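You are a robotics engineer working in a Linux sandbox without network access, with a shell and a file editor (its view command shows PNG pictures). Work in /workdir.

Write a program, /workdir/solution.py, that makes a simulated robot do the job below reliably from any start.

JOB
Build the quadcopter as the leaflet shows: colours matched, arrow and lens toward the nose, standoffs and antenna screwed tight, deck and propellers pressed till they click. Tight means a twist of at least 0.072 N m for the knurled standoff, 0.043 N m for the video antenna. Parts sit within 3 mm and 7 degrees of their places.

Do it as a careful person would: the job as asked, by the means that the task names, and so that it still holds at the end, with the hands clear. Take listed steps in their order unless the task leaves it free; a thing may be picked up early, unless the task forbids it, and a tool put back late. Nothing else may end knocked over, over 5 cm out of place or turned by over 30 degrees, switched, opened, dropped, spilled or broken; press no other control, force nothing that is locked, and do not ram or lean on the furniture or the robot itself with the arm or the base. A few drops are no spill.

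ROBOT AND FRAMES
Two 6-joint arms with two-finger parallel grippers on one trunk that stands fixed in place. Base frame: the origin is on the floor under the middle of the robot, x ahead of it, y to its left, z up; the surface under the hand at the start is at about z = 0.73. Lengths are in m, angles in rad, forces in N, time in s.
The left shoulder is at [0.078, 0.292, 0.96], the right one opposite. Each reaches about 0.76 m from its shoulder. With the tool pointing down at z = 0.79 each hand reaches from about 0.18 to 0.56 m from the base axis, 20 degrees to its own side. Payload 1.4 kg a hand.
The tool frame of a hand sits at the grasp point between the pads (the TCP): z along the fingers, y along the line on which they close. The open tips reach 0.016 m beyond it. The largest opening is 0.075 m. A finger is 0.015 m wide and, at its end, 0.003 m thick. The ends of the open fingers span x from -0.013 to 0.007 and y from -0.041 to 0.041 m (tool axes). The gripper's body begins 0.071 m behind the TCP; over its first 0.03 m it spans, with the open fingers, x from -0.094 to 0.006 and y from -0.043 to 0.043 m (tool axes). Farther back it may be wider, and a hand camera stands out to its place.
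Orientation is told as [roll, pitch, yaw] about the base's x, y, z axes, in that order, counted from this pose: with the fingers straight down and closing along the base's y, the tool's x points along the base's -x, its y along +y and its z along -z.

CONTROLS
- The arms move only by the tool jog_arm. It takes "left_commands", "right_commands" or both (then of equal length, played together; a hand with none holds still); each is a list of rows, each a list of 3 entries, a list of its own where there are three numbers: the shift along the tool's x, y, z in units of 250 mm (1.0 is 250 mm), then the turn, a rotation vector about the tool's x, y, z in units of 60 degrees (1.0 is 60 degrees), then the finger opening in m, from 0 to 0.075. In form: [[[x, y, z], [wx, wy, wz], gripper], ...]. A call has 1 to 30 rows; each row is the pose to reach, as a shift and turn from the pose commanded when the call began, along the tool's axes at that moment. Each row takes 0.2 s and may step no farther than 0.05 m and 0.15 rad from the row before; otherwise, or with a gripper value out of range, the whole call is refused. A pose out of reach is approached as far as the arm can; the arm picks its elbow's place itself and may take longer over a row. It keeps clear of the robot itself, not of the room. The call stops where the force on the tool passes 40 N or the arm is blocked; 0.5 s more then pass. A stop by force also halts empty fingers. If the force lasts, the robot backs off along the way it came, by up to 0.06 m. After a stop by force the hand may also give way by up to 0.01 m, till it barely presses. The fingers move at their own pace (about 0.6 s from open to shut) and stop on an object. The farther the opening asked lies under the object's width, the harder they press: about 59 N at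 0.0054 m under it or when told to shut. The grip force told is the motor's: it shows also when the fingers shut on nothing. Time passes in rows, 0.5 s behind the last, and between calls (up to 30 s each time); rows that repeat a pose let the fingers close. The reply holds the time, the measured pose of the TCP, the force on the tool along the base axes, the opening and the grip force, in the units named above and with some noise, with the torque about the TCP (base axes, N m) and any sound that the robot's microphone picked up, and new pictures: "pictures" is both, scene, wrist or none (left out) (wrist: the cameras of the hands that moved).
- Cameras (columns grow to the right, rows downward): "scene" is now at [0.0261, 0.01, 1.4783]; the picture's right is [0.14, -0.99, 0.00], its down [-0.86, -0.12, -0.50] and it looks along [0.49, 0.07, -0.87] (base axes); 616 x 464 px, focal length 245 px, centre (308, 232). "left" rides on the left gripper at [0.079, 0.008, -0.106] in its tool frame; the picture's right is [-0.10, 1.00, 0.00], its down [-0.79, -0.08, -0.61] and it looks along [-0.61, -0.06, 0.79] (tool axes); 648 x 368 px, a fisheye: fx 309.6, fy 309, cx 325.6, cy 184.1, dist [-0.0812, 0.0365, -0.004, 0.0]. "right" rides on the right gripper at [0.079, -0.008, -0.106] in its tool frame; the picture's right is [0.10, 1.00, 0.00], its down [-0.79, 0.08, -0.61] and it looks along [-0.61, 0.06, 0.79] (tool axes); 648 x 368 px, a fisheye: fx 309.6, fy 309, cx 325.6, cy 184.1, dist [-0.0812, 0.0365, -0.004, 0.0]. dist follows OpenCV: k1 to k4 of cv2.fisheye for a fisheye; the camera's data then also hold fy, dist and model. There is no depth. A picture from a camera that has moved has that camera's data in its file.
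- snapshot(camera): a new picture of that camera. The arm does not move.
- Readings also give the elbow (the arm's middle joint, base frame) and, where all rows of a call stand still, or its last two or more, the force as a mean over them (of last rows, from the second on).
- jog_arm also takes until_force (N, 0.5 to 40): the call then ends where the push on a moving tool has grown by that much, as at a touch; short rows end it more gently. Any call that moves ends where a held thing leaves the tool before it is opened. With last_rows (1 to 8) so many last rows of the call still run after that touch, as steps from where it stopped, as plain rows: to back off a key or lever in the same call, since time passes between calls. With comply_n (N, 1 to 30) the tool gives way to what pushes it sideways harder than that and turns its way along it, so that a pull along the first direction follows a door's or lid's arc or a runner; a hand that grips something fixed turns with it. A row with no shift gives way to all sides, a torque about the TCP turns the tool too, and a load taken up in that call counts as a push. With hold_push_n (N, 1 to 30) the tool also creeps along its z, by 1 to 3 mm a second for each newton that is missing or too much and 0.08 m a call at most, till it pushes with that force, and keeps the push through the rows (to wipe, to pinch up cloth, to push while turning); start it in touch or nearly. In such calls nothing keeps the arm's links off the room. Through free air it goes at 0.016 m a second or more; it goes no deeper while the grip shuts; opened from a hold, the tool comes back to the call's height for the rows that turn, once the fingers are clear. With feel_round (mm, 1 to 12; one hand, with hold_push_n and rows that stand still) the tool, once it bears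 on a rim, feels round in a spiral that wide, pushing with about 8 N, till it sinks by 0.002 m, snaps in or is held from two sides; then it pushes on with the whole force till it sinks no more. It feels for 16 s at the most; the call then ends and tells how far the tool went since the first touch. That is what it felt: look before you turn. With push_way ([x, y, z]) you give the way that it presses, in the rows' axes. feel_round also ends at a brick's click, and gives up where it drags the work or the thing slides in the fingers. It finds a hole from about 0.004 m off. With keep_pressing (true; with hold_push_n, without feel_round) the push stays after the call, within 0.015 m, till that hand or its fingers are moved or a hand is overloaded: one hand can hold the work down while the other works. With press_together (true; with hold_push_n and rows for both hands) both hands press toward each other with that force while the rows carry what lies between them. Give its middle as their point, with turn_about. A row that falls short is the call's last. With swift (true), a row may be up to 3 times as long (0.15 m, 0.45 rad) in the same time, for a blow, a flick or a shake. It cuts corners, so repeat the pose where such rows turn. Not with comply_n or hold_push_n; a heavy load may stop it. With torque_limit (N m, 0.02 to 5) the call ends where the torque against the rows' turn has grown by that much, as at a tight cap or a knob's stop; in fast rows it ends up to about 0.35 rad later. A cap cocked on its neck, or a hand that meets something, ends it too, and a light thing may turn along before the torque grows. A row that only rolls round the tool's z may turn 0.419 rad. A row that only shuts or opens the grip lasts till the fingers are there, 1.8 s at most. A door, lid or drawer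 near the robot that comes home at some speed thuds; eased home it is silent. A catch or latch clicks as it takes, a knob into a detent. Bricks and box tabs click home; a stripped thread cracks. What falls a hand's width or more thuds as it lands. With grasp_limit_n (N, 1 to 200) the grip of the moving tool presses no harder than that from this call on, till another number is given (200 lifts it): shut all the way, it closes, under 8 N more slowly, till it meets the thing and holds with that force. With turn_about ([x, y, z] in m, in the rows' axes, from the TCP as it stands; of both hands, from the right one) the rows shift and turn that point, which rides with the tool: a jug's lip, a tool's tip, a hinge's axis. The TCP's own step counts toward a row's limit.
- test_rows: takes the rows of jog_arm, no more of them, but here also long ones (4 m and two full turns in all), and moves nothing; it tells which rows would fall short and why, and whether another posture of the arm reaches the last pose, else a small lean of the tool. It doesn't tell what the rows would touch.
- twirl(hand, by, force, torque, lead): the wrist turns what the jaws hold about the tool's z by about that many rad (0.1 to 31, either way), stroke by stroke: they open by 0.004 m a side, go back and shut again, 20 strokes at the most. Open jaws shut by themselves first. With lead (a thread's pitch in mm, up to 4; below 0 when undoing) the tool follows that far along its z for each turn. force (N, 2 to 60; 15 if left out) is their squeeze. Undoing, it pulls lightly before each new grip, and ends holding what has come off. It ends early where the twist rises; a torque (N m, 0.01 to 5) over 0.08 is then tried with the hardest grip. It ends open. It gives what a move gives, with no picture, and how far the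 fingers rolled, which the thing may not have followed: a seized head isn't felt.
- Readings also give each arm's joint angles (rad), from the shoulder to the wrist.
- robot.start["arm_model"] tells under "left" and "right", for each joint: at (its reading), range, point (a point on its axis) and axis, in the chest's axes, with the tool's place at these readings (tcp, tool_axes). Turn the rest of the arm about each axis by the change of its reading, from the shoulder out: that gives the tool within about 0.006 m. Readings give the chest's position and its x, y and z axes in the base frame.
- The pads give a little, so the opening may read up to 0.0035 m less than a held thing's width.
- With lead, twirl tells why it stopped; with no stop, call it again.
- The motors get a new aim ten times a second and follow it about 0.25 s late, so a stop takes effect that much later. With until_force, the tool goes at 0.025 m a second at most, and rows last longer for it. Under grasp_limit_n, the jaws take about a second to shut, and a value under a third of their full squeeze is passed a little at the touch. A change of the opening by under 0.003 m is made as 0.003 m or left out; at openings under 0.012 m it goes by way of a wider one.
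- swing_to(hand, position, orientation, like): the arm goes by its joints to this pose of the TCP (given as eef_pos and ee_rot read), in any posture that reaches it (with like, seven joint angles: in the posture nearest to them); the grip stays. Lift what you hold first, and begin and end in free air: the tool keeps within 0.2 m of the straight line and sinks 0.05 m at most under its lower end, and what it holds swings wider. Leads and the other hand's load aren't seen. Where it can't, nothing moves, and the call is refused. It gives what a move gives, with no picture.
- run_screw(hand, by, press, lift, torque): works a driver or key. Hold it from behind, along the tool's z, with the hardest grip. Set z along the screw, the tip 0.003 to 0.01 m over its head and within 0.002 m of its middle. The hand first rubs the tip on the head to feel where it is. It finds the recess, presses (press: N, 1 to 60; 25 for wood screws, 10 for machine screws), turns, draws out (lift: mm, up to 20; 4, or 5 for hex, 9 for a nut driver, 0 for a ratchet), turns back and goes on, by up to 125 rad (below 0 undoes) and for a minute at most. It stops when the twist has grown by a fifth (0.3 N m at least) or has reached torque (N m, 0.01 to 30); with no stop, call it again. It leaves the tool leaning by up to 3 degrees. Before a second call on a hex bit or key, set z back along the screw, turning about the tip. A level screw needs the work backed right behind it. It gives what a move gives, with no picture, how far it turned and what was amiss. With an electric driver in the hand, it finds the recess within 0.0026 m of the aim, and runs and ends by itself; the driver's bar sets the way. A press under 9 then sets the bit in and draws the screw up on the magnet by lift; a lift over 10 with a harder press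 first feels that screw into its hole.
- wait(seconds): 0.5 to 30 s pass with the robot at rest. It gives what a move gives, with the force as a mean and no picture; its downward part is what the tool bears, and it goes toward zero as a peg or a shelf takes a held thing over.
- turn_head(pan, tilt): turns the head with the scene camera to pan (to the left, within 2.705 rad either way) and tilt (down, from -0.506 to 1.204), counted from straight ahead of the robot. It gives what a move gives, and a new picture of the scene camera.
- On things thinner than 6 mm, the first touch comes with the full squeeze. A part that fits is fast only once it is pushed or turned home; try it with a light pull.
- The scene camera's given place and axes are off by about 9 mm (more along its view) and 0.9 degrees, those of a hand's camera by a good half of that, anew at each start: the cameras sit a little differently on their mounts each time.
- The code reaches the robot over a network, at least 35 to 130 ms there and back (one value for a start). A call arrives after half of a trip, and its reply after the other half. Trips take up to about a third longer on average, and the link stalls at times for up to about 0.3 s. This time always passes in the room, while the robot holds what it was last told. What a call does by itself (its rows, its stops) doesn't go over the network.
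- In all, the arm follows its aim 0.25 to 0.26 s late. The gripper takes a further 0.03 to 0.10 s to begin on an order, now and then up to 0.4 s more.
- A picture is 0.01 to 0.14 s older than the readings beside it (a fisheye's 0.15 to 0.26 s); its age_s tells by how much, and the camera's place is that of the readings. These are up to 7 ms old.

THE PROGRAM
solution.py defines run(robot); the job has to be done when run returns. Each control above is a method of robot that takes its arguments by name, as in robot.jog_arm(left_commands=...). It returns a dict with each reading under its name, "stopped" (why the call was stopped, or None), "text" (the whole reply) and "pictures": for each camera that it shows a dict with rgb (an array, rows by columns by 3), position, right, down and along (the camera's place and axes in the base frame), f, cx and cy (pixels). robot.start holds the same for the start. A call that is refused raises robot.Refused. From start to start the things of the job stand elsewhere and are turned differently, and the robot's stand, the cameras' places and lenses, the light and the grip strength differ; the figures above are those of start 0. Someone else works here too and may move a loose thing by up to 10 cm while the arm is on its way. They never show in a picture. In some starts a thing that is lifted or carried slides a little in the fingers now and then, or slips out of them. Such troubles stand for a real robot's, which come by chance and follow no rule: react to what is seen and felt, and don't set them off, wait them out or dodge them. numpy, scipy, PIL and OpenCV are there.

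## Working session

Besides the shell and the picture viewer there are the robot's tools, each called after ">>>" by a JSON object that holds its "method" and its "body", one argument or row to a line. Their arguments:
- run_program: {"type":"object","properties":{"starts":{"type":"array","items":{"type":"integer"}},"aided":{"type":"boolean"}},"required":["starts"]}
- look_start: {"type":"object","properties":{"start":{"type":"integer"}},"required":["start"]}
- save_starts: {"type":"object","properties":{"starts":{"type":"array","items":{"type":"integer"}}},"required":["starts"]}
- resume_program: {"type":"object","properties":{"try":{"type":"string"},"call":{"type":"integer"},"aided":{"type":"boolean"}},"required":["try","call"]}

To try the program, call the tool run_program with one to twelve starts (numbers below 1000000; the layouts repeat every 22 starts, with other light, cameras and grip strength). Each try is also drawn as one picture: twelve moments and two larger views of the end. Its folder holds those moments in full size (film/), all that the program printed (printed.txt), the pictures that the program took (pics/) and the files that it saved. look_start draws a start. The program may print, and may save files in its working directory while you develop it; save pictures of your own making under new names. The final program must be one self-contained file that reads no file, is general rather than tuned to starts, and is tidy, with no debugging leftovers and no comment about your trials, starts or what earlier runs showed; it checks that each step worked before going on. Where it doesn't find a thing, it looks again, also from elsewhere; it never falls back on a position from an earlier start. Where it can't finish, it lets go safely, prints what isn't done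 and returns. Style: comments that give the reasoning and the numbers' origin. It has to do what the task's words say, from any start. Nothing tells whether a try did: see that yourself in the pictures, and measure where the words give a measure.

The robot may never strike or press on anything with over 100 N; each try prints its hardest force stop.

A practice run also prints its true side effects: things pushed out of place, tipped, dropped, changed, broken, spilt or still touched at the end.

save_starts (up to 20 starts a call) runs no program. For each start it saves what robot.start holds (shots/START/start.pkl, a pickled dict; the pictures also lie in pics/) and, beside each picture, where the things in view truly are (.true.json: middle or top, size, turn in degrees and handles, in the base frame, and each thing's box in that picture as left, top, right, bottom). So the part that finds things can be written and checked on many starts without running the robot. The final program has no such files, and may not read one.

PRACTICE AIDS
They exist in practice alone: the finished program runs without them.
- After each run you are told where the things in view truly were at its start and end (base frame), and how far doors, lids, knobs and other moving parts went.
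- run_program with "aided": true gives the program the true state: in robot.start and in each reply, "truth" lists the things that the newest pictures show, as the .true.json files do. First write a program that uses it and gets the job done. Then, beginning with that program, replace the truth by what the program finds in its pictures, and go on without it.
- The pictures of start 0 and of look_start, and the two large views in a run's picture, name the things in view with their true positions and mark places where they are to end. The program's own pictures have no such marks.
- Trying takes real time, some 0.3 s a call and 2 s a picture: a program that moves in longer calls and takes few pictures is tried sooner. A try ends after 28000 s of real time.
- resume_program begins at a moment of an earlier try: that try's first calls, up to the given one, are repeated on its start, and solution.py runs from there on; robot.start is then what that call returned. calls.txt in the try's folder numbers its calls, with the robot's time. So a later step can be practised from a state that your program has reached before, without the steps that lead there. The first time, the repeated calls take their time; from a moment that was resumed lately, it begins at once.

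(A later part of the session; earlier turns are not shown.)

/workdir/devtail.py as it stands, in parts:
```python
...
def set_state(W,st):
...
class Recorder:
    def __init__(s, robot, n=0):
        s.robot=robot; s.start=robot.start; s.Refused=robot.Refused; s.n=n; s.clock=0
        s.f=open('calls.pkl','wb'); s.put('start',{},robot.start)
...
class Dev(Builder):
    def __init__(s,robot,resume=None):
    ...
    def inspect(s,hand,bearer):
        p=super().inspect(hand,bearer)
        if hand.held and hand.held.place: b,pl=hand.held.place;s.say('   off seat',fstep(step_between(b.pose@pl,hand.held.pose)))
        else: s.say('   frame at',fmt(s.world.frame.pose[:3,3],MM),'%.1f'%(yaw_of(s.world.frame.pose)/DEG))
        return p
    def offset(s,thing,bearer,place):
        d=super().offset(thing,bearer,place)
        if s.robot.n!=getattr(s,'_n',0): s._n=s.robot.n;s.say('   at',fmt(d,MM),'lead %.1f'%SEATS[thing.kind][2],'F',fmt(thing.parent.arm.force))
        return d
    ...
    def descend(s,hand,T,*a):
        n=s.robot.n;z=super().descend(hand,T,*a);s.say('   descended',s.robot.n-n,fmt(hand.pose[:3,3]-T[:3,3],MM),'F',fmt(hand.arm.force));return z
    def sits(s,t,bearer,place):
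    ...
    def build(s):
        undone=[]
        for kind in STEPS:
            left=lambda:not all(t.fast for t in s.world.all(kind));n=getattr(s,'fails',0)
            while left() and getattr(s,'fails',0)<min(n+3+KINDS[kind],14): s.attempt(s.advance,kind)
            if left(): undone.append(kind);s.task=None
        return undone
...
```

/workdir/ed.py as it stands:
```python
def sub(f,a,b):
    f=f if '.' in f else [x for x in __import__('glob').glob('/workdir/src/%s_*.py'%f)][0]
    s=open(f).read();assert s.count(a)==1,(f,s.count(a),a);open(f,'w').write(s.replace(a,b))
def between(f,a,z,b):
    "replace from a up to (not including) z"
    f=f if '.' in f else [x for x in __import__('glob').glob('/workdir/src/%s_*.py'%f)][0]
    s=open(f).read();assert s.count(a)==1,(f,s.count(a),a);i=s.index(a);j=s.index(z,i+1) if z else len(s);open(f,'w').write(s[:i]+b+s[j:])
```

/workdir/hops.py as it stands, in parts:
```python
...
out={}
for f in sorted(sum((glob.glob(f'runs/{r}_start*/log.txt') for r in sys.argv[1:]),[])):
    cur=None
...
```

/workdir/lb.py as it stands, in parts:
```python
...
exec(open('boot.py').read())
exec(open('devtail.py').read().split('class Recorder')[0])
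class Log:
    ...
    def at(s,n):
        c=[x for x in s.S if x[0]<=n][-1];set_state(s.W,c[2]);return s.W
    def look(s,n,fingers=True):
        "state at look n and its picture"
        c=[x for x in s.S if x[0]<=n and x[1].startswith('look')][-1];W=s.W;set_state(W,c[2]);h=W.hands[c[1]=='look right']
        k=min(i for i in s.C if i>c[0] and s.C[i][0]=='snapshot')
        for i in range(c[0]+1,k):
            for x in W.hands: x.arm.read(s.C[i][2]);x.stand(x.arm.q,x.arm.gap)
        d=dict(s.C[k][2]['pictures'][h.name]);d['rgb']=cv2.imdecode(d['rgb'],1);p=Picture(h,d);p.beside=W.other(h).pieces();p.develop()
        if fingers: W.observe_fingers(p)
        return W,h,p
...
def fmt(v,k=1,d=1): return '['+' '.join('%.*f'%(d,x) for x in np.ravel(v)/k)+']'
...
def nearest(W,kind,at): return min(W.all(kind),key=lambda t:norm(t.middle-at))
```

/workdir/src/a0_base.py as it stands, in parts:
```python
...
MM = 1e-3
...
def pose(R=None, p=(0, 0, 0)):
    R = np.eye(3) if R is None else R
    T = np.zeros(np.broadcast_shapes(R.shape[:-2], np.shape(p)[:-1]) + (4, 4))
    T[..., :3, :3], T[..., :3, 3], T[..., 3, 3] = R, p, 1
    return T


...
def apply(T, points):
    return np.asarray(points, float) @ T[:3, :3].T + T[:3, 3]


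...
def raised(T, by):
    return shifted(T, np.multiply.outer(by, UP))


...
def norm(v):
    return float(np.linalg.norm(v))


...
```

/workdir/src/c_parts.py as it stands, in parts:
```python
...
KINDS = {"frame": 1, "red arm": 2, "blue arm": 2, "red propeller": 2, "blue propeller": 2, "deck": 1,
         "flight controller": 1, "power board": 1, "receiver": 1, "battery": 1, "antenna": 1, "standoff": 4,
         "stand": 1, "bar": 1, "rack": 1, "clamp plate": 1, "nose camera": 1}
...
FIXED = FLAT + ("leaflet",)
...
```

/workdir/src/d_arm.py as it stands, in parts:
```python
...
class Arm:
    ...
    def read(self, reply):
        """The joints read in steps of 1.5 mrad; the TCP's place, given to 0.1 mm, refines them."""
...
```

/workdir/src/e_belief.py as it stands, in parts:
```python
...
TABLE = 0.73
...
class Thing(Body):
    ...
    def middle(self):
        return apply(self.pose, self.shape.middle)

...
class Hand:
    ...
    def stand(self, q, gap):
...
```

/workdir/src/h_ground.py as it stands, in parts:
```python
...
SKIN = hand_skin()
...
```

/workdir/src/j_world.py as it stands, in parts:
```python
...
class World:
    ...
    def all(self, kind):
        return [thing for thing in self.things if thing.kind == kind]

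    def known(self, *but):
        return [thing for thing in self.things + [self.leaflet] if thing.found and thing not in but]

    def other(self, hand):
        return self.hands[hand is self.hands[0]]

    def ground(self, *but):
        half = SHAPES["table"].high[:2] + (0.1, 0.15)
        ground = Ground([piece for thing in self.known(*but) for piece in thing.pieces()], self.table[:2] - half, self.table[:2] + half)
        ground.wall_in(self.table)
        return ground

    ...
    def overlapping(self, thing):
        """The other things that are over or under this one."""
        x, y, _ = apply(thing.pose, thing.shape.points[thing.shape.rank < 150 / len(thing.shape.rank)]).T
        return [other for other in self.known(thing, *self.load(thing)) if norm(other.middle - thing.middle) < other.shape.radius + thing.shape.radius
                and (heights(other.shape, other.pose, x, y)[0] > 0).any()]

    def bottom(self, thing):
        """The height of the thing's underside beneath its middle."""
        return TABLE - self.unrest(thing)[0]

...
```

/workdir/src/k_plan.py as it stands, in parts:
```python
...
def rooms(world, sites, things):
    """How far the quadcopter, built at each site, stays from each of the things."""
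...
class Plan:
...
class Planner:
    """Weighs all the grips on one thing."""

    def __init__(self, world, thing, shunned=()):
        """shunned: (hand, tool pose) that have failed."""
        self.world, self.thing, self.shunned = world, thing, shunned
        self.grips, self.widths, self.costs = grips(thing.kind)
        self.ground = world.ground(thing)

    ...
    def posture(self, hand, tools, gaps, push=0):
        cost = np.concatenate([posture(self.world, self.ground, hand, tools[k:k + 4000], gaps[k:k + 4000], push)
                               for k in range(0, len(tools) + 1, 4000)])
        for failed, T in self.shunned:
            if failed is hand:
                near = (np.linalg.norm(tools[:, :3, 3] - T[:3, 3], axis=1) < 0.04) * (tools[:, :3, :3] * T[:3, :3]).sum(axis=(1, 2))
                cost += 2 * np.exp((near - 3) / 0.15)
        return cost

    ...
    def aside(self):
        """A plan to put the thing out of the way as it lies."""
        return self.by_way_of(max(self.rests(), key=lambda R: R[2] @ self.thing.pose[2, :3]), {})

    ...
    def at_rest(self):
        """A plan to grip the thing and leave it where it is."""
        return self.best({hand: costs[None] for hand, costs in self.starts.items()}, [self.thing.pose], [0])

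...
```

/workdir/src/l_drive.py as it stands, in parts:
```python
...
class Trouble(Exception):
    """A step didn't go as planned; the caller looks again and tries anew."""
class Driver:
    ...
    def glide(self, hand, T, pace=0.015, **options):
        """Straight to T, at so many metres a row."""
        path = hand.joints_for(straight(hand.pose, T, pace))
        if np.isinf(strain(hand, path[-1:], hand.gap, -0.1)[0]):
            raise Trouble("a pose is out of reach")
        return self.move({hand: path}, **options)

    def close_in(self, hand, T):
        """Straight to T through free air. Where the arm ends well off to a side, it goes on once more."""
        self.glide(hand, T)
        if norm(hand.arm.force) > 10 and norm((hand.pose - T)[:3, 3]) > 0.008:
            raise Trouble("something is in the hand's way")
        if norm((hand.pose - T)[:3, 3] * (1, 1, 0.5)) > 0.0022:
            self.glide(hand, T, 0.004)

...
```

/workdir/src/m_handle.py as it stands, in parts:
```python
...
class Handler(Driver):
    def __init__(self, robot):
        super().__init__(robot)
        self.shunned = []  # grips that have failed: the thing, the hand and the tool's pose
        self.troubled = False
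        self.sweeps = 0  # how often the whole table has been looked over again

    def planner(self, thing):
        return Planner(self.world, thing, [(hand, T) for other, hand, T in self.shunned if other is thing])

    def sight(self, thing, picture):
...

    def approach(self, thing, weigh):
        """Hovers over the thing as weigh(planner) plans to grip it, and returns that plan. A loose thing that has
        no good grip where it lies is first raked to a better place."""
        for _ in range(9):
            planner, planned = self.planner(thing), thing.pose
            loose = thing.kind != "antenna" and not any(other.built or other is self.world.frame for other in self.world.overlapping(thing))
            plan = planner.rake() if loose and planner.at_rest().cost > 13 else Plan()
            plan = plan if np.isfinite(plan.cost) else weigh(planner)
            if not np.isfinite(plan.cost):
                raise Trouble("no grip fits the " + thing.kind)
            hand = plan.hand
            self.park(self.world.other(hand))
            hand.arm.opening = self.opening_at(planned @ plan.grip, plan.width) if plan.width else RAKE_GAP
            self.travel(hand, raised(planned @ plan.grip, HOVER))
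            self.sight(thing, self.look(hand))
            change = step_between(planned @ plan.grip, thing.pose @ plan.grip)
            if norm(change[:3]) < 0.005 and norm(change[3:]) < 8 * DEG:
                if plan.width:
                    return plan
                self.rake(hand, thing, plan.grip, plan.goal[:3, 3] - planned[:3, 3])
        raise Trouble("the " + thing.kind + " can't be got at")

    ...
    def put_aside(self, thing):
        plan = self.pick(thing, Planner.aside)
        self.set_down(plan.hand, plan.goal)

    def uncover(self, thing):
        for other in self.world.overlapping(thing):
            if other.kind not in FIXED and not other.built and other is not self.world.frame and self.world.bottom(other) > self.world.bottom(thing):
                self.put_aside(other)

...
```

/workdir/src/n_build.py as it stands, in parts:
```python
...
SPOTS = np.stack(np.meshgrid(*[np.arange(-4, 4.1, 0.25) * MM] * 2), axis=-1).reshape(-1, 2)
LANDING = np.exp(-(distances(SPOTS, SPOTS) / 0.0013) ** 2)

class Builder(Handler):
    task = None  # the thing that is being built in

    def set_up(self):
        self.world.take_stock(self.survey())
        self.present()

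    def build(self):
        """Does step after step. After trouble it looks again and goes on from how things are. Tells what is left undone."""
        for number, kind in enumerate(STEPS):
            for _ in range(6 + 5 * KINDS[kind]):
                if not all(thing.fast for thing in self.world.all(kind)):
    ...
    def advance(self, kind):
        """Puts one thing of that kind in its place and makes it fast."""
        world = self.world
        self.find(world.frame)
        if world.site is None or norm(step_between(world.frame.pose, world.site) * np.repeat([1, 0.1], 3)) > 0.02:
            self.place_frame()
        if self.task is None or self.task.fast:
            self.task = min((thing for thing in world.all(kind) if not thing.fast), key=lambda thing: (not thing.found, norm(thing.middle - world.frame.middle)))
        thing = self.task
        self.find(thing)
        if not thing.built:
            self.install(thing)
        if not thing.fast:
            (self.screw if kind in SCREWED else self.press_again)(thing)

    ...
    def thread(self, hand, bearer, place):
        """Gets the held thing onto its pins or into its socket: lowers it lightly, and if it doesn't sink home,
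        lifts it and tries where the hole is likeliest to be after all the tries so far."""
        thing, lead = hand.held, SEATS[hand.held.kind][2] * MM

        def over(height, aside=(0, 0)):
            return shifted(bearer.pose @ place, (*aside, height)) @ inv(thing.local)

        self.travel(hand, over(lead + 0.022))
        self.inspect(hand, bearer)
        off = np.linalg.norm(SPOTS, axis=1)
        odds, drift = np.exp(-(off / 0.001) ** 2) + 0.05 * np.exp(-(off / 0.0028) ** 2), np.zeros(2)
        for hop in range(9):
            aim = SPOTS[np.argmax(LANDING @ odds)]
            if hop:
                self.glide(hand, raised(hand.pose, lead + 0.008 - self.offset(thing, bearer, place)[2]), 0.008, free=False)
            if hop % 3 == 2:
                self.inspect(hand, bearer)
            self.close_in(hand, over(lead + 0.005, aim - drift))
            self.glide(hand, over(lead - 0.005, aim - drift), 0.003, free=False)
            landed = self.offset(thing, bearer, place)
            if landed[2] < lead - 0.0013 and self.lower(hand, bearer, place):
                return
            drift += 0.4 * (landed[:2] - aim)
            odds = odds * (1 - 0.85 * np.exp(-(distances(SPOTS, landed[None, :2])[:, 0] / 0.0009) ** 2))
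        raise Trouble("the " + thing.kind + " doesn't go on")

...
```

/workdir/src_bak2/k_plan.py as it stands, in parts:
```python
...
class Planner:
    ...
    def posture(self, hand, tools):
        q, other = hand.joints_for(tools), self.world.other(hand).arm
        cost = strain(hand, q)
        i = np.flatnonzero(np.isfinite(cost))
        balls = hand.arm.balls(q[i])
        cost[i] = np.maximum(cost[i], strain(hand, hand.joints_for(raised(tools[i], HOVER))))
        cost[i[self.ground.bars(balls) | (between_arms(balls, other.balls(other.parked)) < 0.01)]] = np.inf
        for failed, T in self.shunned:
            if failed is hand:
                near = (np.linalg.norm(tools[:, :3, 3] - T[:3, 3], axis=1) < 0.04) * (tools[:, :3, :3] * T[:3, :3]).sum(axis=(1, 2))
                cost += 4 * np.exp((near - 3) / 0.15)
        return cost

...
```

```bash
cd /workdir && cat > e1.py <<'EOF'
exec(open('lb.py').read())
import re
rows=[]
for run in sorted(glob.glob('runs/020_start*')+glob.glob('runs/019_start*')):
    L=Log(run[5:].replace('_start','_'))
    ns=[(int(l.split()[0]),l) for l in open(run+'/log.txt') if ' descended' in l]
    for n,l in ns:
        c=[x for x in L.S if x[0]<=n and x[1].startswith('look')][-1];set_state(L.W,c[2]);W=L.W;h=W.hands[c[1]=='look right']
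        for x in W.hands: x.arm.read(L.C[n][2]);x.stand(x.arm.q,x.arm.gap)
        sk=apply(h.pose,SKIN[:,:3]+np.outer(SKIN[:,3],(0,h.gap/2,0)))[:,2]-TABLE
        far=SKIN[:,4]>.05
        j=np.flatnonzero(far)[sk[far].argmin()]
        if sk[j]<.012: rows.append((SKIN[j,0]>0,sk[j]/MM,'%s %d %s far %.1f %s tip %.1f | %s M %s'%(run[5:],n,h.name[0],sk[j]/MM,fmt(SKIN[j,:3],MM,0),sk[~far].min()/MM,' '.join(l.split()[3:]),'%.2f'%norm(h.arm.torque[:2]))+(' HELD' if h.held else '')))
for r in sorted(rows): print(r[2])
EOF
./py e1.py
```

```text
020_start123 356 l far 0.3 [-95 -20 -53] tip -0.4 | 1 [-3.0 0.5 -2.7] F [-0.6 1.0 2.2] M 0.04
019_start68 446 l far 1.3 [-95 20 -53] tip -0.3 | 1 [-0.4 2.5 -2.4] F [-0.5 2.0 1.7] M 0.02
020_start123 478 l far 1.6 [-95 20 -53] tip 0.3 | 3 [-0.1 0.4 -2.0] F [1.3 -1.3 -1.8] M 0.01
019_start91 505 l far 2.1 [-95 -20 -53] tip 0.5 | 1 [-1.0 -0.1 -1.8] F [-1.0 -0.8 0.4] M 0.04
019_start68 574 l far 2.1 [-95 -20 -53] tip 0.4 | 1 [-0.3 -1.0 -1.9] F [0.2 0.3 1.3] M 0.04
019_start91 328 l far 2.1 [-95 20 -53] tip 1.2 | 1 [2.6 -1.0 -1.0] F [-1.8 -0.4 1.4] M 0.02
020_start114 362 r far 2.4 [-95 -20 -53] tip 0.9 | 1 [-1.0 -0.4 -1.3] F [-0.6 -0.6 0.7] M 0.01
020_start111 524 l far 2.4 [-95 -20 -53] tip 0.8 | 2 [0.5 0.3 -1.6] F [-1.0 -0.5 0.8] M 0.04
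019_start85 540 r far 2.4 [-95 20 -53] tip 1.7 | 1 [-0.8 1.3 -0.5] F [0.2 0.0 0.6] M 0.03
020_start114 482 l far 2.4 [-95 -20 -53] tip 1.0 | 1 [-0.2 0.2 -1.2] F [-0.3 1.8 1.5] M 0.02
019_start68 316 l far 2.4 [-95 20 -53] tip 0.4 | 1 [-1.4 1.2 -1.8] F [-0.7 -0.9 0.2] M 0.06
020_start123 235 r far 2.5 [-95 20 -53] tip 1.5 | 2 [0.9 -0.3 -1.1] F [1.5 -1.0 3.7] M 0.09
020_start118 637 r far 2.5 [-95 20 -53] tip 2.5 | 2 [2.7 -0.0 0.1] F [-0.3 -0.6 1.3] M 0.02
019_start85 428 r far 2.6 [-95 20 -53] tip 1.6 | 1 [-0.4 -0.1 -0.7] F [-1.1 1.1 1.8] M 0.04
020_start118 188 r far 2.7 [-95 -20 -53] tip 1.2 | 1 [-0.5 1.0 -1.2] F [-2.6 -2.1 0.8] M 0.02
020_start118 491 r far 3.0 [-95 -20 -53] tip 1.9 | 1 [-0.6 -1.2 -0.4] F [0.0 0.3 0.7] M 0.02
020_start114 461 r far 3.1 [-95 20 -53] tip 2.1 | 1 [2.4 0.1 0.2] F [-1.6 0.2 0.5] M 0.04
019_start91 615 l far 3.3 [-95 -20 -53] tip 1.8 | 1 [0.2 0.5 -0.5] F [-1.9 0.4 0.2] M 0.00
019_start91 216 l far 3.4 [-95 -20 -53] tip 1.9 | 1 [0.2 -1.0 -0.4] F [-0.3 1.1 0.3] M 0.04
019_start71 473 r far 3.4 [-95 20 -53] tip 3.1 | 1 [-1.6 0.8 0.9] F [0.0 -0.2 -1.0] M 0.05
020_start114 469 r far 3.6 [-95 20 -53] tip 3.0 | 1 [-0.7 -0.7 2.4] F [-0.4 0.3 2.2] M 0.04 HELD
020_start111 498 r far 3.6 [-95 20 -53] tip 5.5 | 3 [2.8 0.8 3.1] F [-1.5 -4.3 4.7] M 0.17
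019_start71 359 r far 3.6 [-95 20 -53] tip 1.6 | 1 [0.7 -0.4 -0.5] F [-1.2 1.4 0.4] M 0.01
020_start114 225 r far 3.7 [-95 -20 -53] tip 18.9 | 2 [0.8 0.6 2.8] F [-1.6 -0.2 3.4] M 0.06 HELD
020_start126 425 l far 3.8 [-95 -20 -53] tip 2.4 | 1 [0.4 -1.2 0.1] F [-0.9 0.2 0.4] M 0.01
020_start118 304 r far 3.8 [-95 -20 -53] tip 2.3 | 3 [0.4 1.2 0.1] F [-1.4 -0.7 0.9] M 0.02
019_start66 216 l far 3.9 [-95 20 -53] tip 19.9 | 3 [1.2 -1.0 3.6] F [-1.1 -2.1 3.5] M 0.09 HELD
019_start85 304 r far 3.9 [-95 20 -53] tip 2.6 | 1 [0.5 -0.3 0.3] F [-1.1 -0.2 1.5] M 0.03
019_start71 245 r far 4.0 [-95 -20 -53] tip 2.2 | 1 [0.9 0.8 0.3] F [-1.1 0.4 1.4] M 0.03
020_start123 604 r far 4.0 [-95 -20 -53] tip 2.4 | 1 [1.6 -0.5 0.1] F [-0.1 0.3 1.3] M 0.02
019_start66 440 l far 4.2 [-95 -20 -53] tip 3.3 | 1 [1.2 -0.4 0.9] F [0.7 1.8 1.1] M 0.03
019_start66 556 r far 4.2 [-95 -20 -53] tip 2.9 | 1 [-0.0 0.4 0.4] F [-2.4 0.1 1.2] M 0.06
019_start71 585 r far 4.2 [-95 -20 -53] tip 3.2 | 1 [-1.3 -0.5 0.7] F [-1.4 -1.3 1.9] M 0.03
020_start111 647 l far 4.3 [-95 -20 -53] tip 2.5 | 1 [0.9 -0.5 0.3] F [-0.2 0.8 0.4] M 0.05
019_start68 652 l far 4.3 [-95 20 -53] tip 3.1 | 1 [0.5 -1.3 0.8] F [-0.6 3.0 1.2] M 0.01
020_start111 468 r far 4.4 [-95 20 -53] tip 5.9 | 3 [3.1 -0.4 3.5] F [-1.9 1.1 4.2] M 0.21
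020_start111 355 l far 4.5 [-95 -20 -53] tip 3.1 | 1 [0.0 -0.9 0.8] F [-2.0 0.3 0.5] M 0.04
020_start111 231 l far 4.6 [-95 20 -53] tip 3.0 | 1 [1.8 -0.8 0.7] F [-1.2 0.2 1.5] M 0.04
020_start111 476 r far 4.6 [-95 20 -53] tip 5.8 | 3 [2.2 0.2 3.4] F [-1.2 -5.9 4.1] M 0.10
019_start66 316 l far 4.8 [-95 -20 -53] tip 2.9 | 1 [1.7 -1.4 0.5] F [-0.3 2.3 2.0] M 0.01
020_start126 551 l far 5.0 [-95 20 -53] tip 19.8 | 1 [-0.7 -0.3 2.2] F [-1.1 -0.9 1.9] M 0.03 HELD
020_start111 491 r far 5.0 [-95 20 -53] tip 5.9 | 3 [1.3 2.4 3.5] F [-2.7 -1.3 4.7] M 0.22
020_start111 483 r far 5.5 [-95 -20 -53] tip 6.3 | 3 [0.6 2.1 3.9] F [-1.4 -2.6 3.9] M 0.11
020_start126 307 l far 6.2 [-95 20 -53] tip 19.5 | 1 [0.6 0.4 2.4] F [-2.4 -0.8 2.5] M 0.00 HELD
020_start126 659 l far 6.3 [-95 20 -53] tip 20.7 | 1 [0.1 -1.4 2.4] F [-1.9 -1.1 2.0] M 0.03 HELD
019_start68 211 r far 7.3 [-95 -20 -53] tip 19.5 | 1 [1.5 0.3 2.8] F [-0.7 -0.6 1.8] M 0.06 HELD
019_start66 324 l far 2.8 [106 -25 -116] tip 5.8 | 2 [3.3 -2.3 2.9] F [-0.9 -0.1 2.2] M 0.06 HELD
019_start68 455 l far 2.9 [106 25 -116] tip 3.9 | 1 [-0.2 0.0 0.9] F [-1.4 1.6 2.6] M 0.04 HELD
019_start68 661 l far 3.9 [106 25 -116] tip 5.0 | 1 [0.0 -1.9 1.5] F [-0.6 1.0 1.4] M 0.03 HELD
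020_start114 489 l far 4.5 [106 -25 -116] tip 3.9 | 1 [-1.0 1.7 0.6] F [-2.0 1.6 2.1] M 0.02 HELD
019_start85 315 r far 4.6 [106 25 -116] tip 9.5 | 3 [3.1 4.2 3.1] F [-0.9 -1.7 4.8] M 0.07 HELD
020_start118 645 r far 4.7 [106 25 -116] tip 4.5 | 1 [0.8 0.8 1.0] F [-0.9 -1.0 1.0] M 0.03 HELD
019_start66 448 l far 5.0 [106 -25 -116] tip 5.2 | 1 [0.7 -1.1 2.2] F [-0.1 1.6 1.6] M 0.02 HELD
019_start68 325 l far 5.2 [106 25 -116] tip 6.2 | 1 [-0.4 -0.4 1.3] F [-1.7 1.4 2.4] M 0.06 HELD
019_start91 511 l far 5.2 [106 -25 -116] tip 4.6 | 1 [-2.1 -0.3 1.8] F [-2.9 -0.2 4.1] M 0.10 HELD
019_start71 367 r far 5.3 [106 25 -116] tip 6.2 | 1 [0.3 -0.4 -0.0] F [-1.1 -3.2 1.4] M 0.08 HELD
019_start71 253 r far 5.6 [106 -25 -116] tip 6.9 | 1 [0.3 1.0 0.8] F [-1.3 -2.1 2.1] M 0.03 HELD
020_start123 486 l far 5.7 [106 -25 -116] tip 6.9 | 1 [0.3 1.8 0.9] F [-0.3 1.7 1.1] M 0.02 HELD
019_start66 564 r far 5.7 [106 -25 -116] tip 6.2 | 1 [1.5 1.8 2.6] F [0.0 -1.0 3.0] M 0.06 HELD
020_start111 653 l far 5.8 [106 -25 -116] tip 6.9 | 1 [1.6 -0.9 1.7] F [0.0 0.7 0.5] M 0.03 HELD
020_start118 195 r far 6.0 [106 -25 -116] tip 6.7 | 1 [2.1 3.4 1.8] F [-1.0 -2.0 1.1] M 0.01 HELD
019_start91 335 l far 6.1 [106 25 -116] tip 6.5 | 1 [1.6 0.5 0.6] F [-0.6 0.1 2.3] M 0.07 HELD
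019_start71 480 r far 6.3 [87 -25 -91] tip 5.1 | 1 [-0.5 1.1 1.0] F [-1.3 -0.4 0.8] M 0.04 HELD
020_start111 237 l far 6.5 [106 -25 -116] tip 7.1 | 1 [3.0 -1.4 1.7] F [-0.6 -0.3 2.3] M 0.02 HELD
020_start114 370 r far 6.6 [106 -25 -116] tip 8.4 | 1 [0.5 2.5 3.0] F [-0.1 0.6 0.4] M 0.08 HELD
019_start91 623 l far 6.6 [106 -25 -116] tip 7.3 | 1 [-0.1 1.7 0.8] F [0.1 1.5 2.5] M 0.08 HELD
020_start123 365 l far 6.7 [87 25 -91] tip 5.7 | 1 [-0.6 -0.5 1.2] F [-0.7 0.8 1.1] M 0.04 HELD
020_start118 499 r far 6.9 [106 25 -116] tip 6.6 | 1 [-1.9 -0.2 0.4] F [-1.3 -0.4 2.0] M 0.02 HELD
019_start71 593 r far 7.0 [106 -25 -116] tip 7.2 | 1 [-0.1 0.3 2.1] F [-1.2 -0.1 3.5] M 0.02 HELD
020_start118 311 r far 7.0 [106 25 -116] tip 8.1 | 1 [-0.3 0.1 2.9] F [-1.1 -2.6 2.6] M 0.06 HELD
020_start111 363 l far 7.1 [106 -25 -116] tip 6.9 | 1 [-0.1 -0.4 0.2] F [-0.7 -0.1 1.3] M 0.01 HELD
019_start91 224 l far 7.2 [106 25 -116] tip 7.0 | 1 [3.2 -2.7 2.6] F [-0.5 -0.5 1.2] M 0.01 HELD
019_start85 548 r far 7.3 [106 -25 -116] tip 6.7 | 1 [0.2 1.0 2.2] F [-1.2 -0.6 1.1] M 0.08 HELD
020_start123 245 r far 7.6 [106 25 -116] tip 9.9 | 3 [3.4 0.3 3.4] F [5.1 -0.2 5.7] M 0.12 HELD
020_start111 530 l far 7.7 [106 -25 -116] tip 8.8 | 1 [-1.3 -0.2 2.3] F [-1.4 1.4 3.3] M 0.08 HELD
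020_start123 611 r far 7.8 [106 25 -116] tip 8.6 | 1 [-0.5 -1.4 2.3] F [-1.4 -0.2 0.7] M 0.04 HELD
020_start126 432 l far 7.9 [106 25 -116] tip 9.7 | 1 [1.2 -0.3 1.6] F [-2.7 0.1 2.5] M 0.05 HELD
019_start85 436 r far 8.4 [106 -25 -116] tip 8.5 | 1 [0.5 0.2 2.4] F [-1.3 -2.4 2.6] M 0.06 HELD
020_start111 778 r far 9.0 [106 -25 -116] tip 9.1 | 1 [-1.0 1.2 -0.9] F [-2.9 1.9 1.2] M 0.01
020_start111 785 r far 10.0 [106 -25 -116] tip 9.8 | 1 [-0.7 -1.0 1.9] F [-0.3 -1.0 1.7] M 0.09 HELD
```

```bash
cd /workdir && cp -r src src_bak9 && cat > e2.py <<'EOF'
from ed import *
sub('k','''    def __init__(self, world, thing, shunned=()):
        """shunned: (hand, tool pose) that have failed."""''','''    def __init__(self, world, thing, shunned=(), gone=()):
        """shunned: (hand, tool pose) that have failed; gone: things to leave out of account."""''')
sub('k','self.ground = world.ground(thing)','self.ground = world.ground(thing, *gone)')
sub('k','cost += 2 * np.exp((near - 3) / 0.15)','cost += 4 * np.exp((near - 3) / 0.15)')
sub('m','''    def planner(self, thing):
        return Planner(self.world, thing, [(hand, T) for other, hand, T in self.shunned if other is thing])
''','''    def planner(self, thing, *gone):
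        return Planner(self.world, thing, [(hand, T) for other, hand, T in self.shunned if other is thing], gone)
''')
sub('m','''        self.troubled = False
        self.sweeps''','''        self.task = None  # the thing that is being built in
        self.troubled = False
        self.sweeps''')
sub('n','''    task = None  # the thing that is being built in

''','')
between('m','    def approach(self, thing, weigh):','            hand = plan.hand','''    def easiest(self, planner):
        """The easiest way to get at the thing: a grip, or else a rake, if it is loose and has no good grip where it lies."""
        thing, grip = planner.thing, planner.at_rest()
        loose = thing.kind != "antenna" and not any(other.built or other is self.world.frame for other in self.world.overlapping(thing))
        rake = planner.rake() if loose and grip.cost > 13 else Plan()
        return rake if rake.cost < grip.cost + 8 else grip

    def clear_way(self, thing, cost):
        """Puts aside a neighbour without which the thing is much easier to get at. Tells whether there was one."""
        for other in sorted(self.world.loose(), key=lambda other: -other.middle[2]):
            if other is not thing and norm(other.middle - thing.middle) < 0.2 and self.easiest(self.planner(thing, other)).cost < cost - 15:
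                self.put_aside(other)
                return True
        return False

    def approach(self, thing, weigh):
        """Hovers over the thing as weigh(planner) plans to grip it, and returns that plan."""
        for _ in range(9):
            planner, planned = self.planner(thing), thing.pose
            plan = self.easiest(planner)
            if thing is self.task and plan.cost > 40 and self.clear_way(thing, plan.cost):
                continue
            plan = plan if plan.width == 0 else weigh(planner)
            if not np.isfinite(plan.cost):
                thing.found = thing.built  # another look may show more room
                raise Trouble("no grip fits the " + thing.kind)
''')
sub('j','''    def other(self, hand):''','''    def loose(self):
        """The parts that still lie about."""
        return [thing for thing in self.known(self.frame) if thing.kind not in FIXED and not thing.built]

    def other(self, hand):''')
sub('n','''        world = self.world
        loose = [thing for thing in world.known(world.frame) if thing.kind not in FIXED and not thing.built]
        for thing, room in zip(loose, list(rooms(world, site[None], loose))):''','''        loose = self.world.loose()
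        for thing, room in zip(loose, list(rooms(self.world, site[None], loose))):''')
sub('m','''            if other.kind not in FIXED and not other.built and other is not self.world.frame and self.world.bottom(other)''','''            if other in self.world.loose() and self.world.bottom(other)''')
between('n','        off = np.linalg.norm(SPOTS, axis=1)','            self.close_in(hand, over(lead + 0.005','''        odds, drift = ODDS, np.zeros(2)
        for hop in range(15):
            if hop:
                self.glide(hand, raised(hand.pose, lead + 0.008 - self.offset(thing, bearer, place)[2]), 0.008, free=False)
            if hop % 3 == 2:  # the tries may have dragged the frame, so they tell less after a new look
                self.inspect(hand, bearer)
                odds = odds ** 0.7 * ODDS ** 0.3
            aim = SPOTS[np.argmax(LANDING @ odds)]
''')
sub('n','''LANDING = ''','''ODDS = np.exp(-(SPOTS ** 2).sum(axis=1) / 0.001 ** 2) + 0.05 * np.exp(-(SPOTS ** 2).sum(axis=1) / 0.0028 ** 2)
LANDING = ''')
sub('devtail.py',"min(n+3+KINDS[kind],14)","min(n+6+2*KINDS[kind],25)")
EOF
./py e2.py; cat > e1.py <<'EOF'
exec(open('lb.py').read())
L=Log('020_114')
W=L.at(584)
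t=nearest(W,'standoff',np.array([.663,-.426,.736]));a=W.all('antenna')[0]
P=Planner(W,t,(),(a,));p=P.rake();print(P.at_rest().cost,p.cost,fmt((p.goal-t.pose)[:3,3],MM))
p=Planner(W,a).aside();print(p.cost,p.hand.name,fmt(p.goal[:3,3],MM),fmt(p.goal[:3,2],1,2),np.degrees(np.arccos(-(a.pose@p.grip)[2,2])))
EOF
./py e1.py; cat mock.py | head -70
```

```text
inf 18.970727726207055 [-83.1 34.4 0.0]
6.022301052597495 right [360.0 -30.0 730.0] [0.00 0.00 1.00] 23.224388029641958
# kinematic mock: perfect knowledge, no pictures; checks planning on surveyed layouts
exec(open('boot.py').read())
class Fake:
    class Refused(Exception): pass
    def __init__(s):
        s.start=pickle.load(open('shots/0/start.pkl','rb'));s.arms={n:Arm(n,s.start) for n in('left','right')};s.t=0;s.calls=0;s.pics=0
        for a in s.arms.values(): a.gap=.075
    def reply(s):
        r={'stopped':None,'text':'','pictures':{},'clock':s.t}
        for n,a in s.arms.items():
            r.update({n+'_joint angles':np.insert(a.q,2,0),n+'_eef_pos':a.forward(a.q)[:3,3],n+'_finger_gap':a.gap,n+'_finger_force':0,n+'_ft_force':[0,0,0],n+'_wrist_torque':[0,0,0]})
        return r
    def wait(s,seconds): s.t+=seconds;s.calls+=1;return s.reply()
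    def jog_arm(s,**kw):
        s.calls+=1
        for n,a in s.arms.items():
            rows=kw.get(n+'_commands')
            if not rows: continue
            T0=a.forward(a.aim);last=T0
            for p,w,g in rows:
                T=T0@pose(rot_of(np.array(w)*60*DEG),np.array(p)*.25);d=step_between(last,T);assert norm(d[:3])<.05 and norm(d[3:])<.15;last=T
                a.aim=a.inverse(T);tr=a.trail(a.q);a.q=np.clip(a.q,a.aim-tr,a.aim+tr)
                assert (a.q>JOINT_LOW).all() and (a.q<JOINT_HIGH).all(),a.q
                s.check(n,a)
            a.gap=g if g>0 else s.width-.001;s.t+=.2*len(rows)+.5
        return s.reply()
    def check(s,n,a):
        h=s.B.hands[n=='right']
        if s.B.task and s.B.task.built and not s.B.task.fast and s.B.task.kind in SCREWED and a.gap<.02: return
        T=h.pose_at(a.q);key=(h.held,tuple(np.round(t.pose[:2,3],3).tobytes() for t in s.B.world.known(h.held)))
        if getattr(s,'key',None)!=key: s.key=key;s.ground=s.B.world.ground(h.held)
        P=apply(T,SKIN[:,:3]+np.outer(SKIN[:,3],(0,max(a.gap,h.arm.opening,.005)/2+.001,0)));c=s.ground.cells(P);d=(s.ground.top[c]*1e-4+TABLE-P[:,2])
        if d.max()>.004: s.hits.append((round(d.max()*1000),P[d.argmax()].round(2).tolist()))
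class Mock(Builder):
    def look(s,hand): s.robot.pics+=1;s.present()
    def sight(s,*a): return True
    def find(s,*a): pass
    def sits(s,*a): return True
    def rake(s,hand,thing,grip,by): s.log.append('rake%.0f'%(norm(by)*1000));super().rake(hand,thing,grip,by);thing.found=True
    def best_stroke(s,thing,gap): r=super().best_stroke(thing,gap);s.log.append('%s%.1f'%(r[0].name[0].upper(),r[2]));s.robot.width=PINCHES[thing.kind][0][2]*MM;return r
    def bend(s,*a): return np.zeros(6)
    def twist(s,hand,thing,by,force,**o): r=super().twist(hand,thing,by,force,**o);r['stopped']=bool(o);return r
    def check_hold(s,*a): pass
    def press(s,*a): return True
    def grasp(s,thing,weigh):
        def w(p):
            plan=weigh(p);s.robot.width=plan.width
            if plan.hand: s.log.append('%s%.0f/%.0f%s'%(plan.hand.name[0],np.degrees(np.arccos(-(thing.pose@plan.grip)[2,2])),plan.cost,'' if plan.number is not None else '>'))
            return plan
        return super().grasp(thing,w)
if __name__=='__main__':
  World.observe=lambda *a:None
  for st in map(int,sys.argv[1:]):
    R=Fake();B=R.B=Mock(R);set_state(B.world,pickle.load(open(f'v/w{st}.pkl','rb')));B.present();W=B.world;t0=time.time();out=[]
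    for k,T,lean in truth(st):
        t=next((t for t in W.all(k) if not t.found),None)
        if t and len(W.all(k))==1: t.put(None,T,STILL);t.found=True
    for step in ['frame']+[k for k in STEPS for _ in range(KINDS[k])]:
        B.log=[];R.hits=[]
        try:
            if step=='frame': B.place_frame();B.log.append('site %s %.0f'%(W.site[:2,3],yaw_of(W.site)/DEG))
            elif any(t.found and not t.built for t in W.all(step)): B.advance(step)
        except Trouble as e:
            B.log.append('TROUBLE '+str(e));B.task=None
            for h in B.hands:
                if h.held: B.let_go(h)
        out.append(step.split()[-1][:5]+':'+' '.join(B.log)+(' HIT%s'%(max(R.hits),) if R.hits else ''))
    print(st,'cpu',round(time.time()-t0),'robot',round(R.t),R.calls,R.pics,' | '.join(out),flush=True)
```

```bash
cd /workdir && cat > e2.py <<'EOF'
from ed import *
sub('m','''        for other in sorted(self.world.loose(), key=lambda other: -other.middle[2]):
            if other is not thing and norm(other.middle - thing.middle) < 0.2 and self.easiest(self.planner(thing, other)).cost < cost - 15:
''','''        near = [other for other in self.world.loose() if norm(other.middle - thing.middle) < 0.2]
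        for other in sorted(near, key=lambda other: -other.middle[2]):
            if other not in [thing] + self.world.overlapping(thing) and self.easiest(self.planner(thing, other)).cost < cost - 15:
''')
EOF
./py e2.py; ./mk; (timeout 400 ./py mock.py 48 > v/m1.txt 2>&1 &  timeout 400 ./py mock.py 51 > v/m2.txt 2>&1; wait; cat v/m1.txt v/m2.txt)
```

```text
48 cpu 81 robot 1413 631 117 frame:l7/6> l0/2 site [0.44 0.16] 160 | arm:l34/8 | arm:l0/3 | arm:l0/3 | arm:l38/5 | plate:l22/6 | stand:r45/16> l0/3 L3.7 | stand:r0/20> r37/12> l0/3 L3.7 | stand:r38/37> l37/13> l0/3 L3.7 | stand:r23/6> rake90 r38/29> l37/14> l0/3 L3.7 | board:l8/4 | contr:r8/8> l7/3 | recei:l15/2 | camer:r15/2 | anten:l0/3 L3.7 | deck:r30/3 | batte:r52/7 | prope:l7/4 | prope:l7/4 | prope:l7/3 | prope:l52/18> l15/4
51 cpu 72 robot 1318 605 114 frame:l0/6> l0/2 site [0.39 0.18] 80 | arm:l0/3 | arm:l0/3 | arm:l23/4 | arm:l0/3 | plate:r20/6 | stand:r45/14> l0/2 L3.7 | stand:r8/20> r37/12> l0/3 L3.7 | stand:rake60 r38/23> r37/12> l0/3 L3.7 | stand:r45/14> l0/2 L3.7 | board:r37/8 | contr:r0/8> l8/3 | recei:r37/6 | camer:l8/7> l7/2 | anten:r8/9> l0/3 L3.7 | deck:l0/2 | batte:r30/3 | prope:l7/4 | prope:l30/6 | prope:l7/4 | prope:l7/3
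```

>>> {"method": "run_program", "body": {
  "starts": [136,116,117,119,122]
}}

```text
start 136: the program ran to its end; ended at 2290 s after 1158 calls; force stops 0; side effects: none; picture: runs/021_start136/film.png
truly, at the start (base frame, m): quadcopter frame middle [0.468, 0.097, 0.745], turned 85.0 degrees; red motor arm middle [0.628, 0.126, 0.748], turned -127.0 degrees; blue motor arm middle [0.676, 0.396, 0.748], turned -21.0 degrees; red motor arm middle [0.5, 0.365, 0.754], turned 84.0 degrees; blue motor arm middle [0.377, 0.195, 0.748], turned 10.0 degrees; arm clamp plate middle [0.507, -0.039, 0.743], turned -42.0 degrees; green power board middle [0.34, 0.057, 0.734], turned -165.0 degrees; flight controller middle [0.356, -0.326, 0.736], turned 88.0 degrees; nose camera middle [0.366, -0.253, 0.741], turned 38.0 degrees; radio receiver middle [0.426, -0.055, 0.739], turned 94.0 degrees; red propeller middle [0.391, 0.415, 0.739], turned -108.0 degrees; blue propeller middle [0.517, 0.536, 0.739], turned 97.0 degrees; red propeller middle [0.328, 0.321, 0.739], turned 99.0 degrees; knurled standoff middle [0.457, -0.425, 0.736], turned -89.0 degrees; knurled standoff middle [0.339, -0.089, 0.736], turned 174.0 degrees; knurled standoff middle [0.469, -0.224, 0.736], turned -60.0 degrees
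truly, at the end (base frame, m): quadcopter frame middle [0.44, 0.167, 0.746], turned -18.0 degrees; red motor arm middle [0.373, 0.137, 0.754], turned -153.0 degrees; blue motor arm middle [0.408, 0.24, 0.754], turned 116.0 degrees; red motor arm middle [0.51, 0.205, 0.754], turned 26.0 degrees; blue motor arm middle [0.475, 0.103, 0.754], turned -64.0 degrees; arm clamp plate middle [0.442, 0.173, 0.764], turned -18.0 degrees; green power board middle [0.441, 0.172, 0.758], turned 162.0 degrees; flight controller middle [0.442, 0.172, 0.769], turned -19.0 degrees; nose camera middle [0.462, 0.235, 0.757], turned -18.0 degrees; radio receiver middle [0.425, 0.121, 0.755], turned 161.0 degrees; small flight battery middle [0.442, 0.172, 0.801], turned -19.0 degrees; red propeller middle [0.556, 0.227, 0.78], turned -154.0 degrees; blue propeller middle [0.386, 0.286, 0.779], turned 117.0 degrees; red propeller middle [0.327, 0.115, 0.779], turned -153.0 degrees; blue propeller middle [0.497, 0.057, 0.779], turned -64.0 degrees; knurled standoff middle [0.411, 0.157, 0.772], turned 49.0 degrees
152 the blue arm has slipped out | 410 the fingers missed the standoff | 460 no grip fits the standoff | 469 no grip fits the standoff | 486 a finger met something at the standoff | 1018 a finger met something at the battery | The quadcopter is built.

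start 116: the program ran to its end; ended at 2262 s after 1223 calls; force stops 0; side effects: none; picture: runs/021_start116/film.png
truly, at the start (base frame, m): quadcopter frame middle [0.37, -0.061, 0.745], turned 2.0 degrees; red motor arm middle [0.353, 0.2, 0.754], turned 93.0 degrees; blue motor arm middle [0.561, 0.237, 0.748], turned -179.0 degrees; red motor arm middle [0.639, 0.346, 0.748], turned -117.0 degrees; blue motor arm middle [0.363, 0.083, 0.748], turned -15.0 degrees; arm clamp plate middle [0.587, -0.203, 0.743], turned 47.0 degrees; green power board middle [0.323, -0.247, 0.734], turned -126.0 degrees; flight controller middle [0.77, -0.406, 0.736], turned -60.0 degrees; nose camera middle [0.386, -0.397, 0.741], turned -87.0 degrees; radio receiver middle [0.542, -0.366, 0.739], turned 107.0 degrees; small flight battery middle [0.689, -0.3, 0.743], turned 137.0 degrees; red propeller middle [0.477, 0.303, 0.739], turned 20.0 degrees; blue propeller middle [0.428, 0.394, 0.739], turned -178.0 degrees; red propeller middle [0.619, -0.052, 0.739], turned -113.0 degrees; blue propeller middle [0.283, 0.21, 0.739], turned 106.0 degrees; knurled standoff middle [0.479, -0.119, 0.736], turned 65.0 degrees
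truly, at the end (base frame, m): quadcopter frame middle [0.374, -0.058, 0.746], turned -3.0 degrees; red motor arm middle [0.318, -0.106, 0.754], turned -137.0 degrees; blue motor arm middle [0.425, -0.111, 0.754], turned -48.0 degrees; red motor arm middle [0.43, -0.002, 0.754], turned 42.0 degrees; blue motor arm middle [0.322, 0.002, 0.754], turned 134.0 degrees; arm clamp plate middle [0.374, -0.054, 0.764], turned 87.0 degrees; green power board middle [0.374, -0.054, 0.758], turned -2.0 degrees; nose camera middle [0.378, 0.013, 0.757], turned -3.0 degrees; radio receiver middle [0.371, -0.108, 0.755], turned 177.0 degrees; small flight battery middle [0.375, -0.053, 0.801], turned 177.0 degrees; red propeller middle [0.281, -0.14, 0.779], turned 44.0 degrees; blue propeller middle [0.459, -0.148, 0.779], turned 133.0 degrees; red propeller middle [0.468, 0.032, 0.779], turned -136.0 degrees; blue propeller middle [0.286, 0.038, 0.779], turned 134.0 degrees; knurled standoff middle [0.399, -0.031, 0.772], turned -62.0 degrees; knurled standoff middle [0.349, -0.076, 0.772], turned 148.0 degrees
65 the frame has slipped out | 144 a finger met something at the red arm | 1035 the deck isn't where it was | No click was heard at the red propeller
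The quadcopter is built.

start 117: the program ran to its end; ended at 1948 s after 1076 calls; force stops 0; side effects: none; picture: runs/021_start117/film.png
truly, at the start (base frame, m): quadcopter frame middle [0.296, 0.143, 0.745], turned 25.0 degrees; red motor arm middle [0.476, 0.164, 0.748], turned -179.0 degrees; blue motor arm middle [0.562, 0.06, 0.748], turned 49.0 degrees; red motor arm middle [0.396, 0.393, 0.748], turned 44.0 degrees; blue motor arm middle [0.413, 0.518, 0.748], turned -9.0 degrees; arm clamp plate middle [0.536, -0.174, 0.751], turned -30.0 degrees; green power board middle [0.635, -0.07, 0.734], turned -172.0 degrees; flight controller middle [0.357, -0.233, 0.736], turned -114.0 degrees; nose camera middle [0.411, 0.065, 0.741], turned -104.0 degrees; radio receiver middle [0.637, -0.31, 0.739], turned 3.0 degrees; small flight battery middle [0.576, -0.281, 0.743], turned -24.0 degrees; red propeller middle [0.292, 0.382, 0.739], turned 101.0 degrees; blue propeller middle [0.512, 0.388, 0.739], turned -92.0 degrees; red propeller middle [0.63, 0.547, 0.739], turned -7.0 degrees; blue propeller middle [0.559, 0.233, 0.739], turned -157.0 degrees; knurled standoff middle [0.454, 0.004, 0.736], turned -103.0 degrees
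truly, at the end (base frame, m): quadcopter frame middle [0.398, 0.181, 0.746], turned 80.0 degrees; red motor arm middle [0.436, 0.118, 0.754], turned -56.0 degrees; blue motor arm middle [0.331, 0.138, 0.754], turned -144.0 degrees; red motor arm middle [0.349, 0.244, 0.754], turned 125.0 degrees; blue motor arm middle [0.456, 0.225, 0.754], turned 34.0 degrees; arm clamp plate middle [0.393, 0.181, 0.764], turned 80.0 degrees; green power board middle [0.393, 0.182, 0.758], turned -100.0 degrees; flight controller middle [0.394, 0.182, 0.769], turned 80.0 degrees; nose camera middle [0.328, 0.194, 0.757], turned 79.0 degrees; radio receiver middle [0.446, 0.172, 0.755], turned 80.0 degrees; small flight battery middle [0.393, 0.182, 0.801], turned 79.0 degrees; red propeller middle [0.319, 0.285, 0.779], turned -54.0 degrees; blue propeller middle [0.29, 0.109, 0.779], turned 35.0 degrees; red propeller middle [0.464, 0.076, 0.779], turned -57.0 degrees; blue propeller middle [0.498, 0.254, 0.779], turned -146.0 degrees; knurled standoff middle [0.365, 0.163, 0.772], turned -5.0 degrees
The quadcopter is built.

start 119: the program ran to its end; ended at 1990 s after 1092 calls; force stops 0; side effects: none; picture: runs/021_start119/film.png
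truly, at the start (base frame, m): quadcopter frame middle [0.413, 0.09, 0.745], turned -114.0 degrees; red motor arm middle [0.389, 0.345, 0.754], turned 90.0 degrees; blue motor arm middle [0.522, 0.437, 0.748], turned 19.0 degrees; red motor arm middle [0.305, 0.272, 0.748], turned 99.0 degrees; arm clamp plate middle [0.612, -0.04, 0.743], turned 12.0 degrees; green power board middle [0.314, -0.201, 0.734], turned -92.0 degrees; flight controller middle [0.559, -0.007, 0.736], turned 176.0 degrees; nose camera middle [0.445, -0.013, 0.741], turned 89.0 degrees; radio receiver middle [0.657, -0.393, 0.739], turned -119.0 degrees; small flight battery middle [0.28, -0.272, 0.743], turned -88.0 degrees; red propeller middle [0.412, 0.237, 0.739], turned 13.0 degrees; blue propeller middle [0.345, 0.456, 0.739], turned -7.0 degrees; red propeller middle [0.699, 0.529, 0.739], turned -23.0 degrees; blue propeller middle [0.576, 0.217, 0.739], turned 13.0 degrees; knurled standoff middle [0.347, -0.385, 0.736], turned -145.0 degrees; knurled standoff middle [0.523, -0.231, 0.736], turned -47.0 degrees
truly, at the end (base frame, m): quadcopter frame middle [0.395, 0.079, 0.746], turned -79.0 degrees; red motor arm middle [0.463, 0.038, 0.754], turned -34.0 degrees; blue motor arm middle [0.442, 0.144, 0.754], turned 57.0 degrees; red motor arm middle [0.336, 0.123, 0.754], turned 145.0 degrees; blue motor arm middle [0.356, 0.018, 0.754], turned -125.0 degrees; arm clamp plate middle [0.4, 0.08, 0.764], turned 11.0 degrees; green power board middle [0.4, 0.081, 0.758], turned -79.0 degrees; flight controller middle [0.4, 0.081, 0.769], turned -79.0 degrees; nose camera middle [0.465, 0.093, 0.757], turned -78.0 degrees; radio receiver middle [0.347, 0.07, 0.755], turned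 102.0 degrees; small flight battery middle [0.4, 0.081, 0.801], turned -79.0 degrees; red propeller middle [0.295, 0.152, 0.779], turned -34.0 degrees; blue propeller middle [0.47, 0.187, 0.779], turned 57.0 degrees; red propeller middle [0.505, 0.01, 0.779], turned -35.0 degrees; blue propeller middle [0.327, -0.024, 0.779], turned -125.0 degrees; knurled standoff middle [0.372, 0.099, 0.772], turned -11.0 degrees
The quadcopter is built.

start 122: the program ran to its end; ended at 2167 s after 1168 calls; force stops 0; side effects: none; picture: runs/021_start122/film.png
truly, at the start (base frame, m): quadcopter frame middle [0.542, -0.075, 0.745], turned -180.0 degrees; red motor arm middle [0.425, 0.204, 0.754], turned 90.0 degrees; blue motor arm middle [0.556, 0.066, 0.748], turned 7.0 degrees; red motor arm middle [0.367, 0.095, 0.748], turned -85.0 degrees; blue motor arm middle [0.361, 0.252, 0.748], turned 94.0 degrees; arm clamp plate middle [0.407, -0.357, 0.743], turned -86.0 degrees; green power board middle [0.351, -0.451, 0.734], turned -78.0 degrees; nose camera middle [0.378, -0.248, 0.741], turned 81.0 degrees; radio receiver middle [0.537, -0.551, 0.739], turned -92.0 degrees; small flight battery middle [0.356, -0.188, 0.743], turned 132.0 degrees; red propeller middle [0.44, 0.056, 0.739], turned 114.0 degrees; blue propeller middle [0.512, 0.256, 0.739], turned 124.0 degrees; red propeller middle [0.661, 0.248, 0.739], turned -29.0 degrees; blue propeller middle [0.708, 0.358, 0.739], turned 159.0 degrees; knurled standoff middle [0.362, -0.481, 0.74], turned -83.0 degrees; knurled standoff middle [0.501, -0.403, 0.736], turned 46.0 degrees
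truly, at the end (base frame, m): quadcopter frame middle [0.405, -0.111, 0.746], turned -90.0 degrees; red motor arm middle [0.466, -0.163, 0.754], turned -42.0 degrees; blue motor arm middle [0.463, -0.055, 0.754], turned 48.0 degrees; red motor arm middle [0.354, -0.058, 0.754], turned 137.0 degrees; blue motor arm middle [0.357, -0.166, 0.754], turned -133.0 degrees; arm clamp plate middle [0.41, -0.111, 0.764], turned 0.0 degrees; green power board middle [0.41, -0.11, 0.758], turned 90.0 degrees; flight controller middle [0.411, -0.11, 0.769], turned -90.0 degrees; nose camera middle [0.476, -0.111, 0.757], turned -90.0 degrees; radio receiver middle [0.356, -0.11, 0.755], turned 91.0 degrees; small flight battery middle [0.41, -0.111, 0.801], turned -90.0 degrees; red propeller middle [0.317, -0.023, 0.779], turned 136.0 degrees; blue propeller middle [0.497, -0.017, 0.779], turned 46.0 degrees; red propeller middle [0.503, -0.197, 0.779], turned -42.0 degrees; blue propeller middle [0.323, -0.203, 0.779], turned 46.0 degrees; knurled standoff middle [0.386, -0.087, 0.772], turned -103.0 degrees
869 a finger met something at the antenna | 1123 the blue arm isn't where it was | The quadcopter is built.
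```

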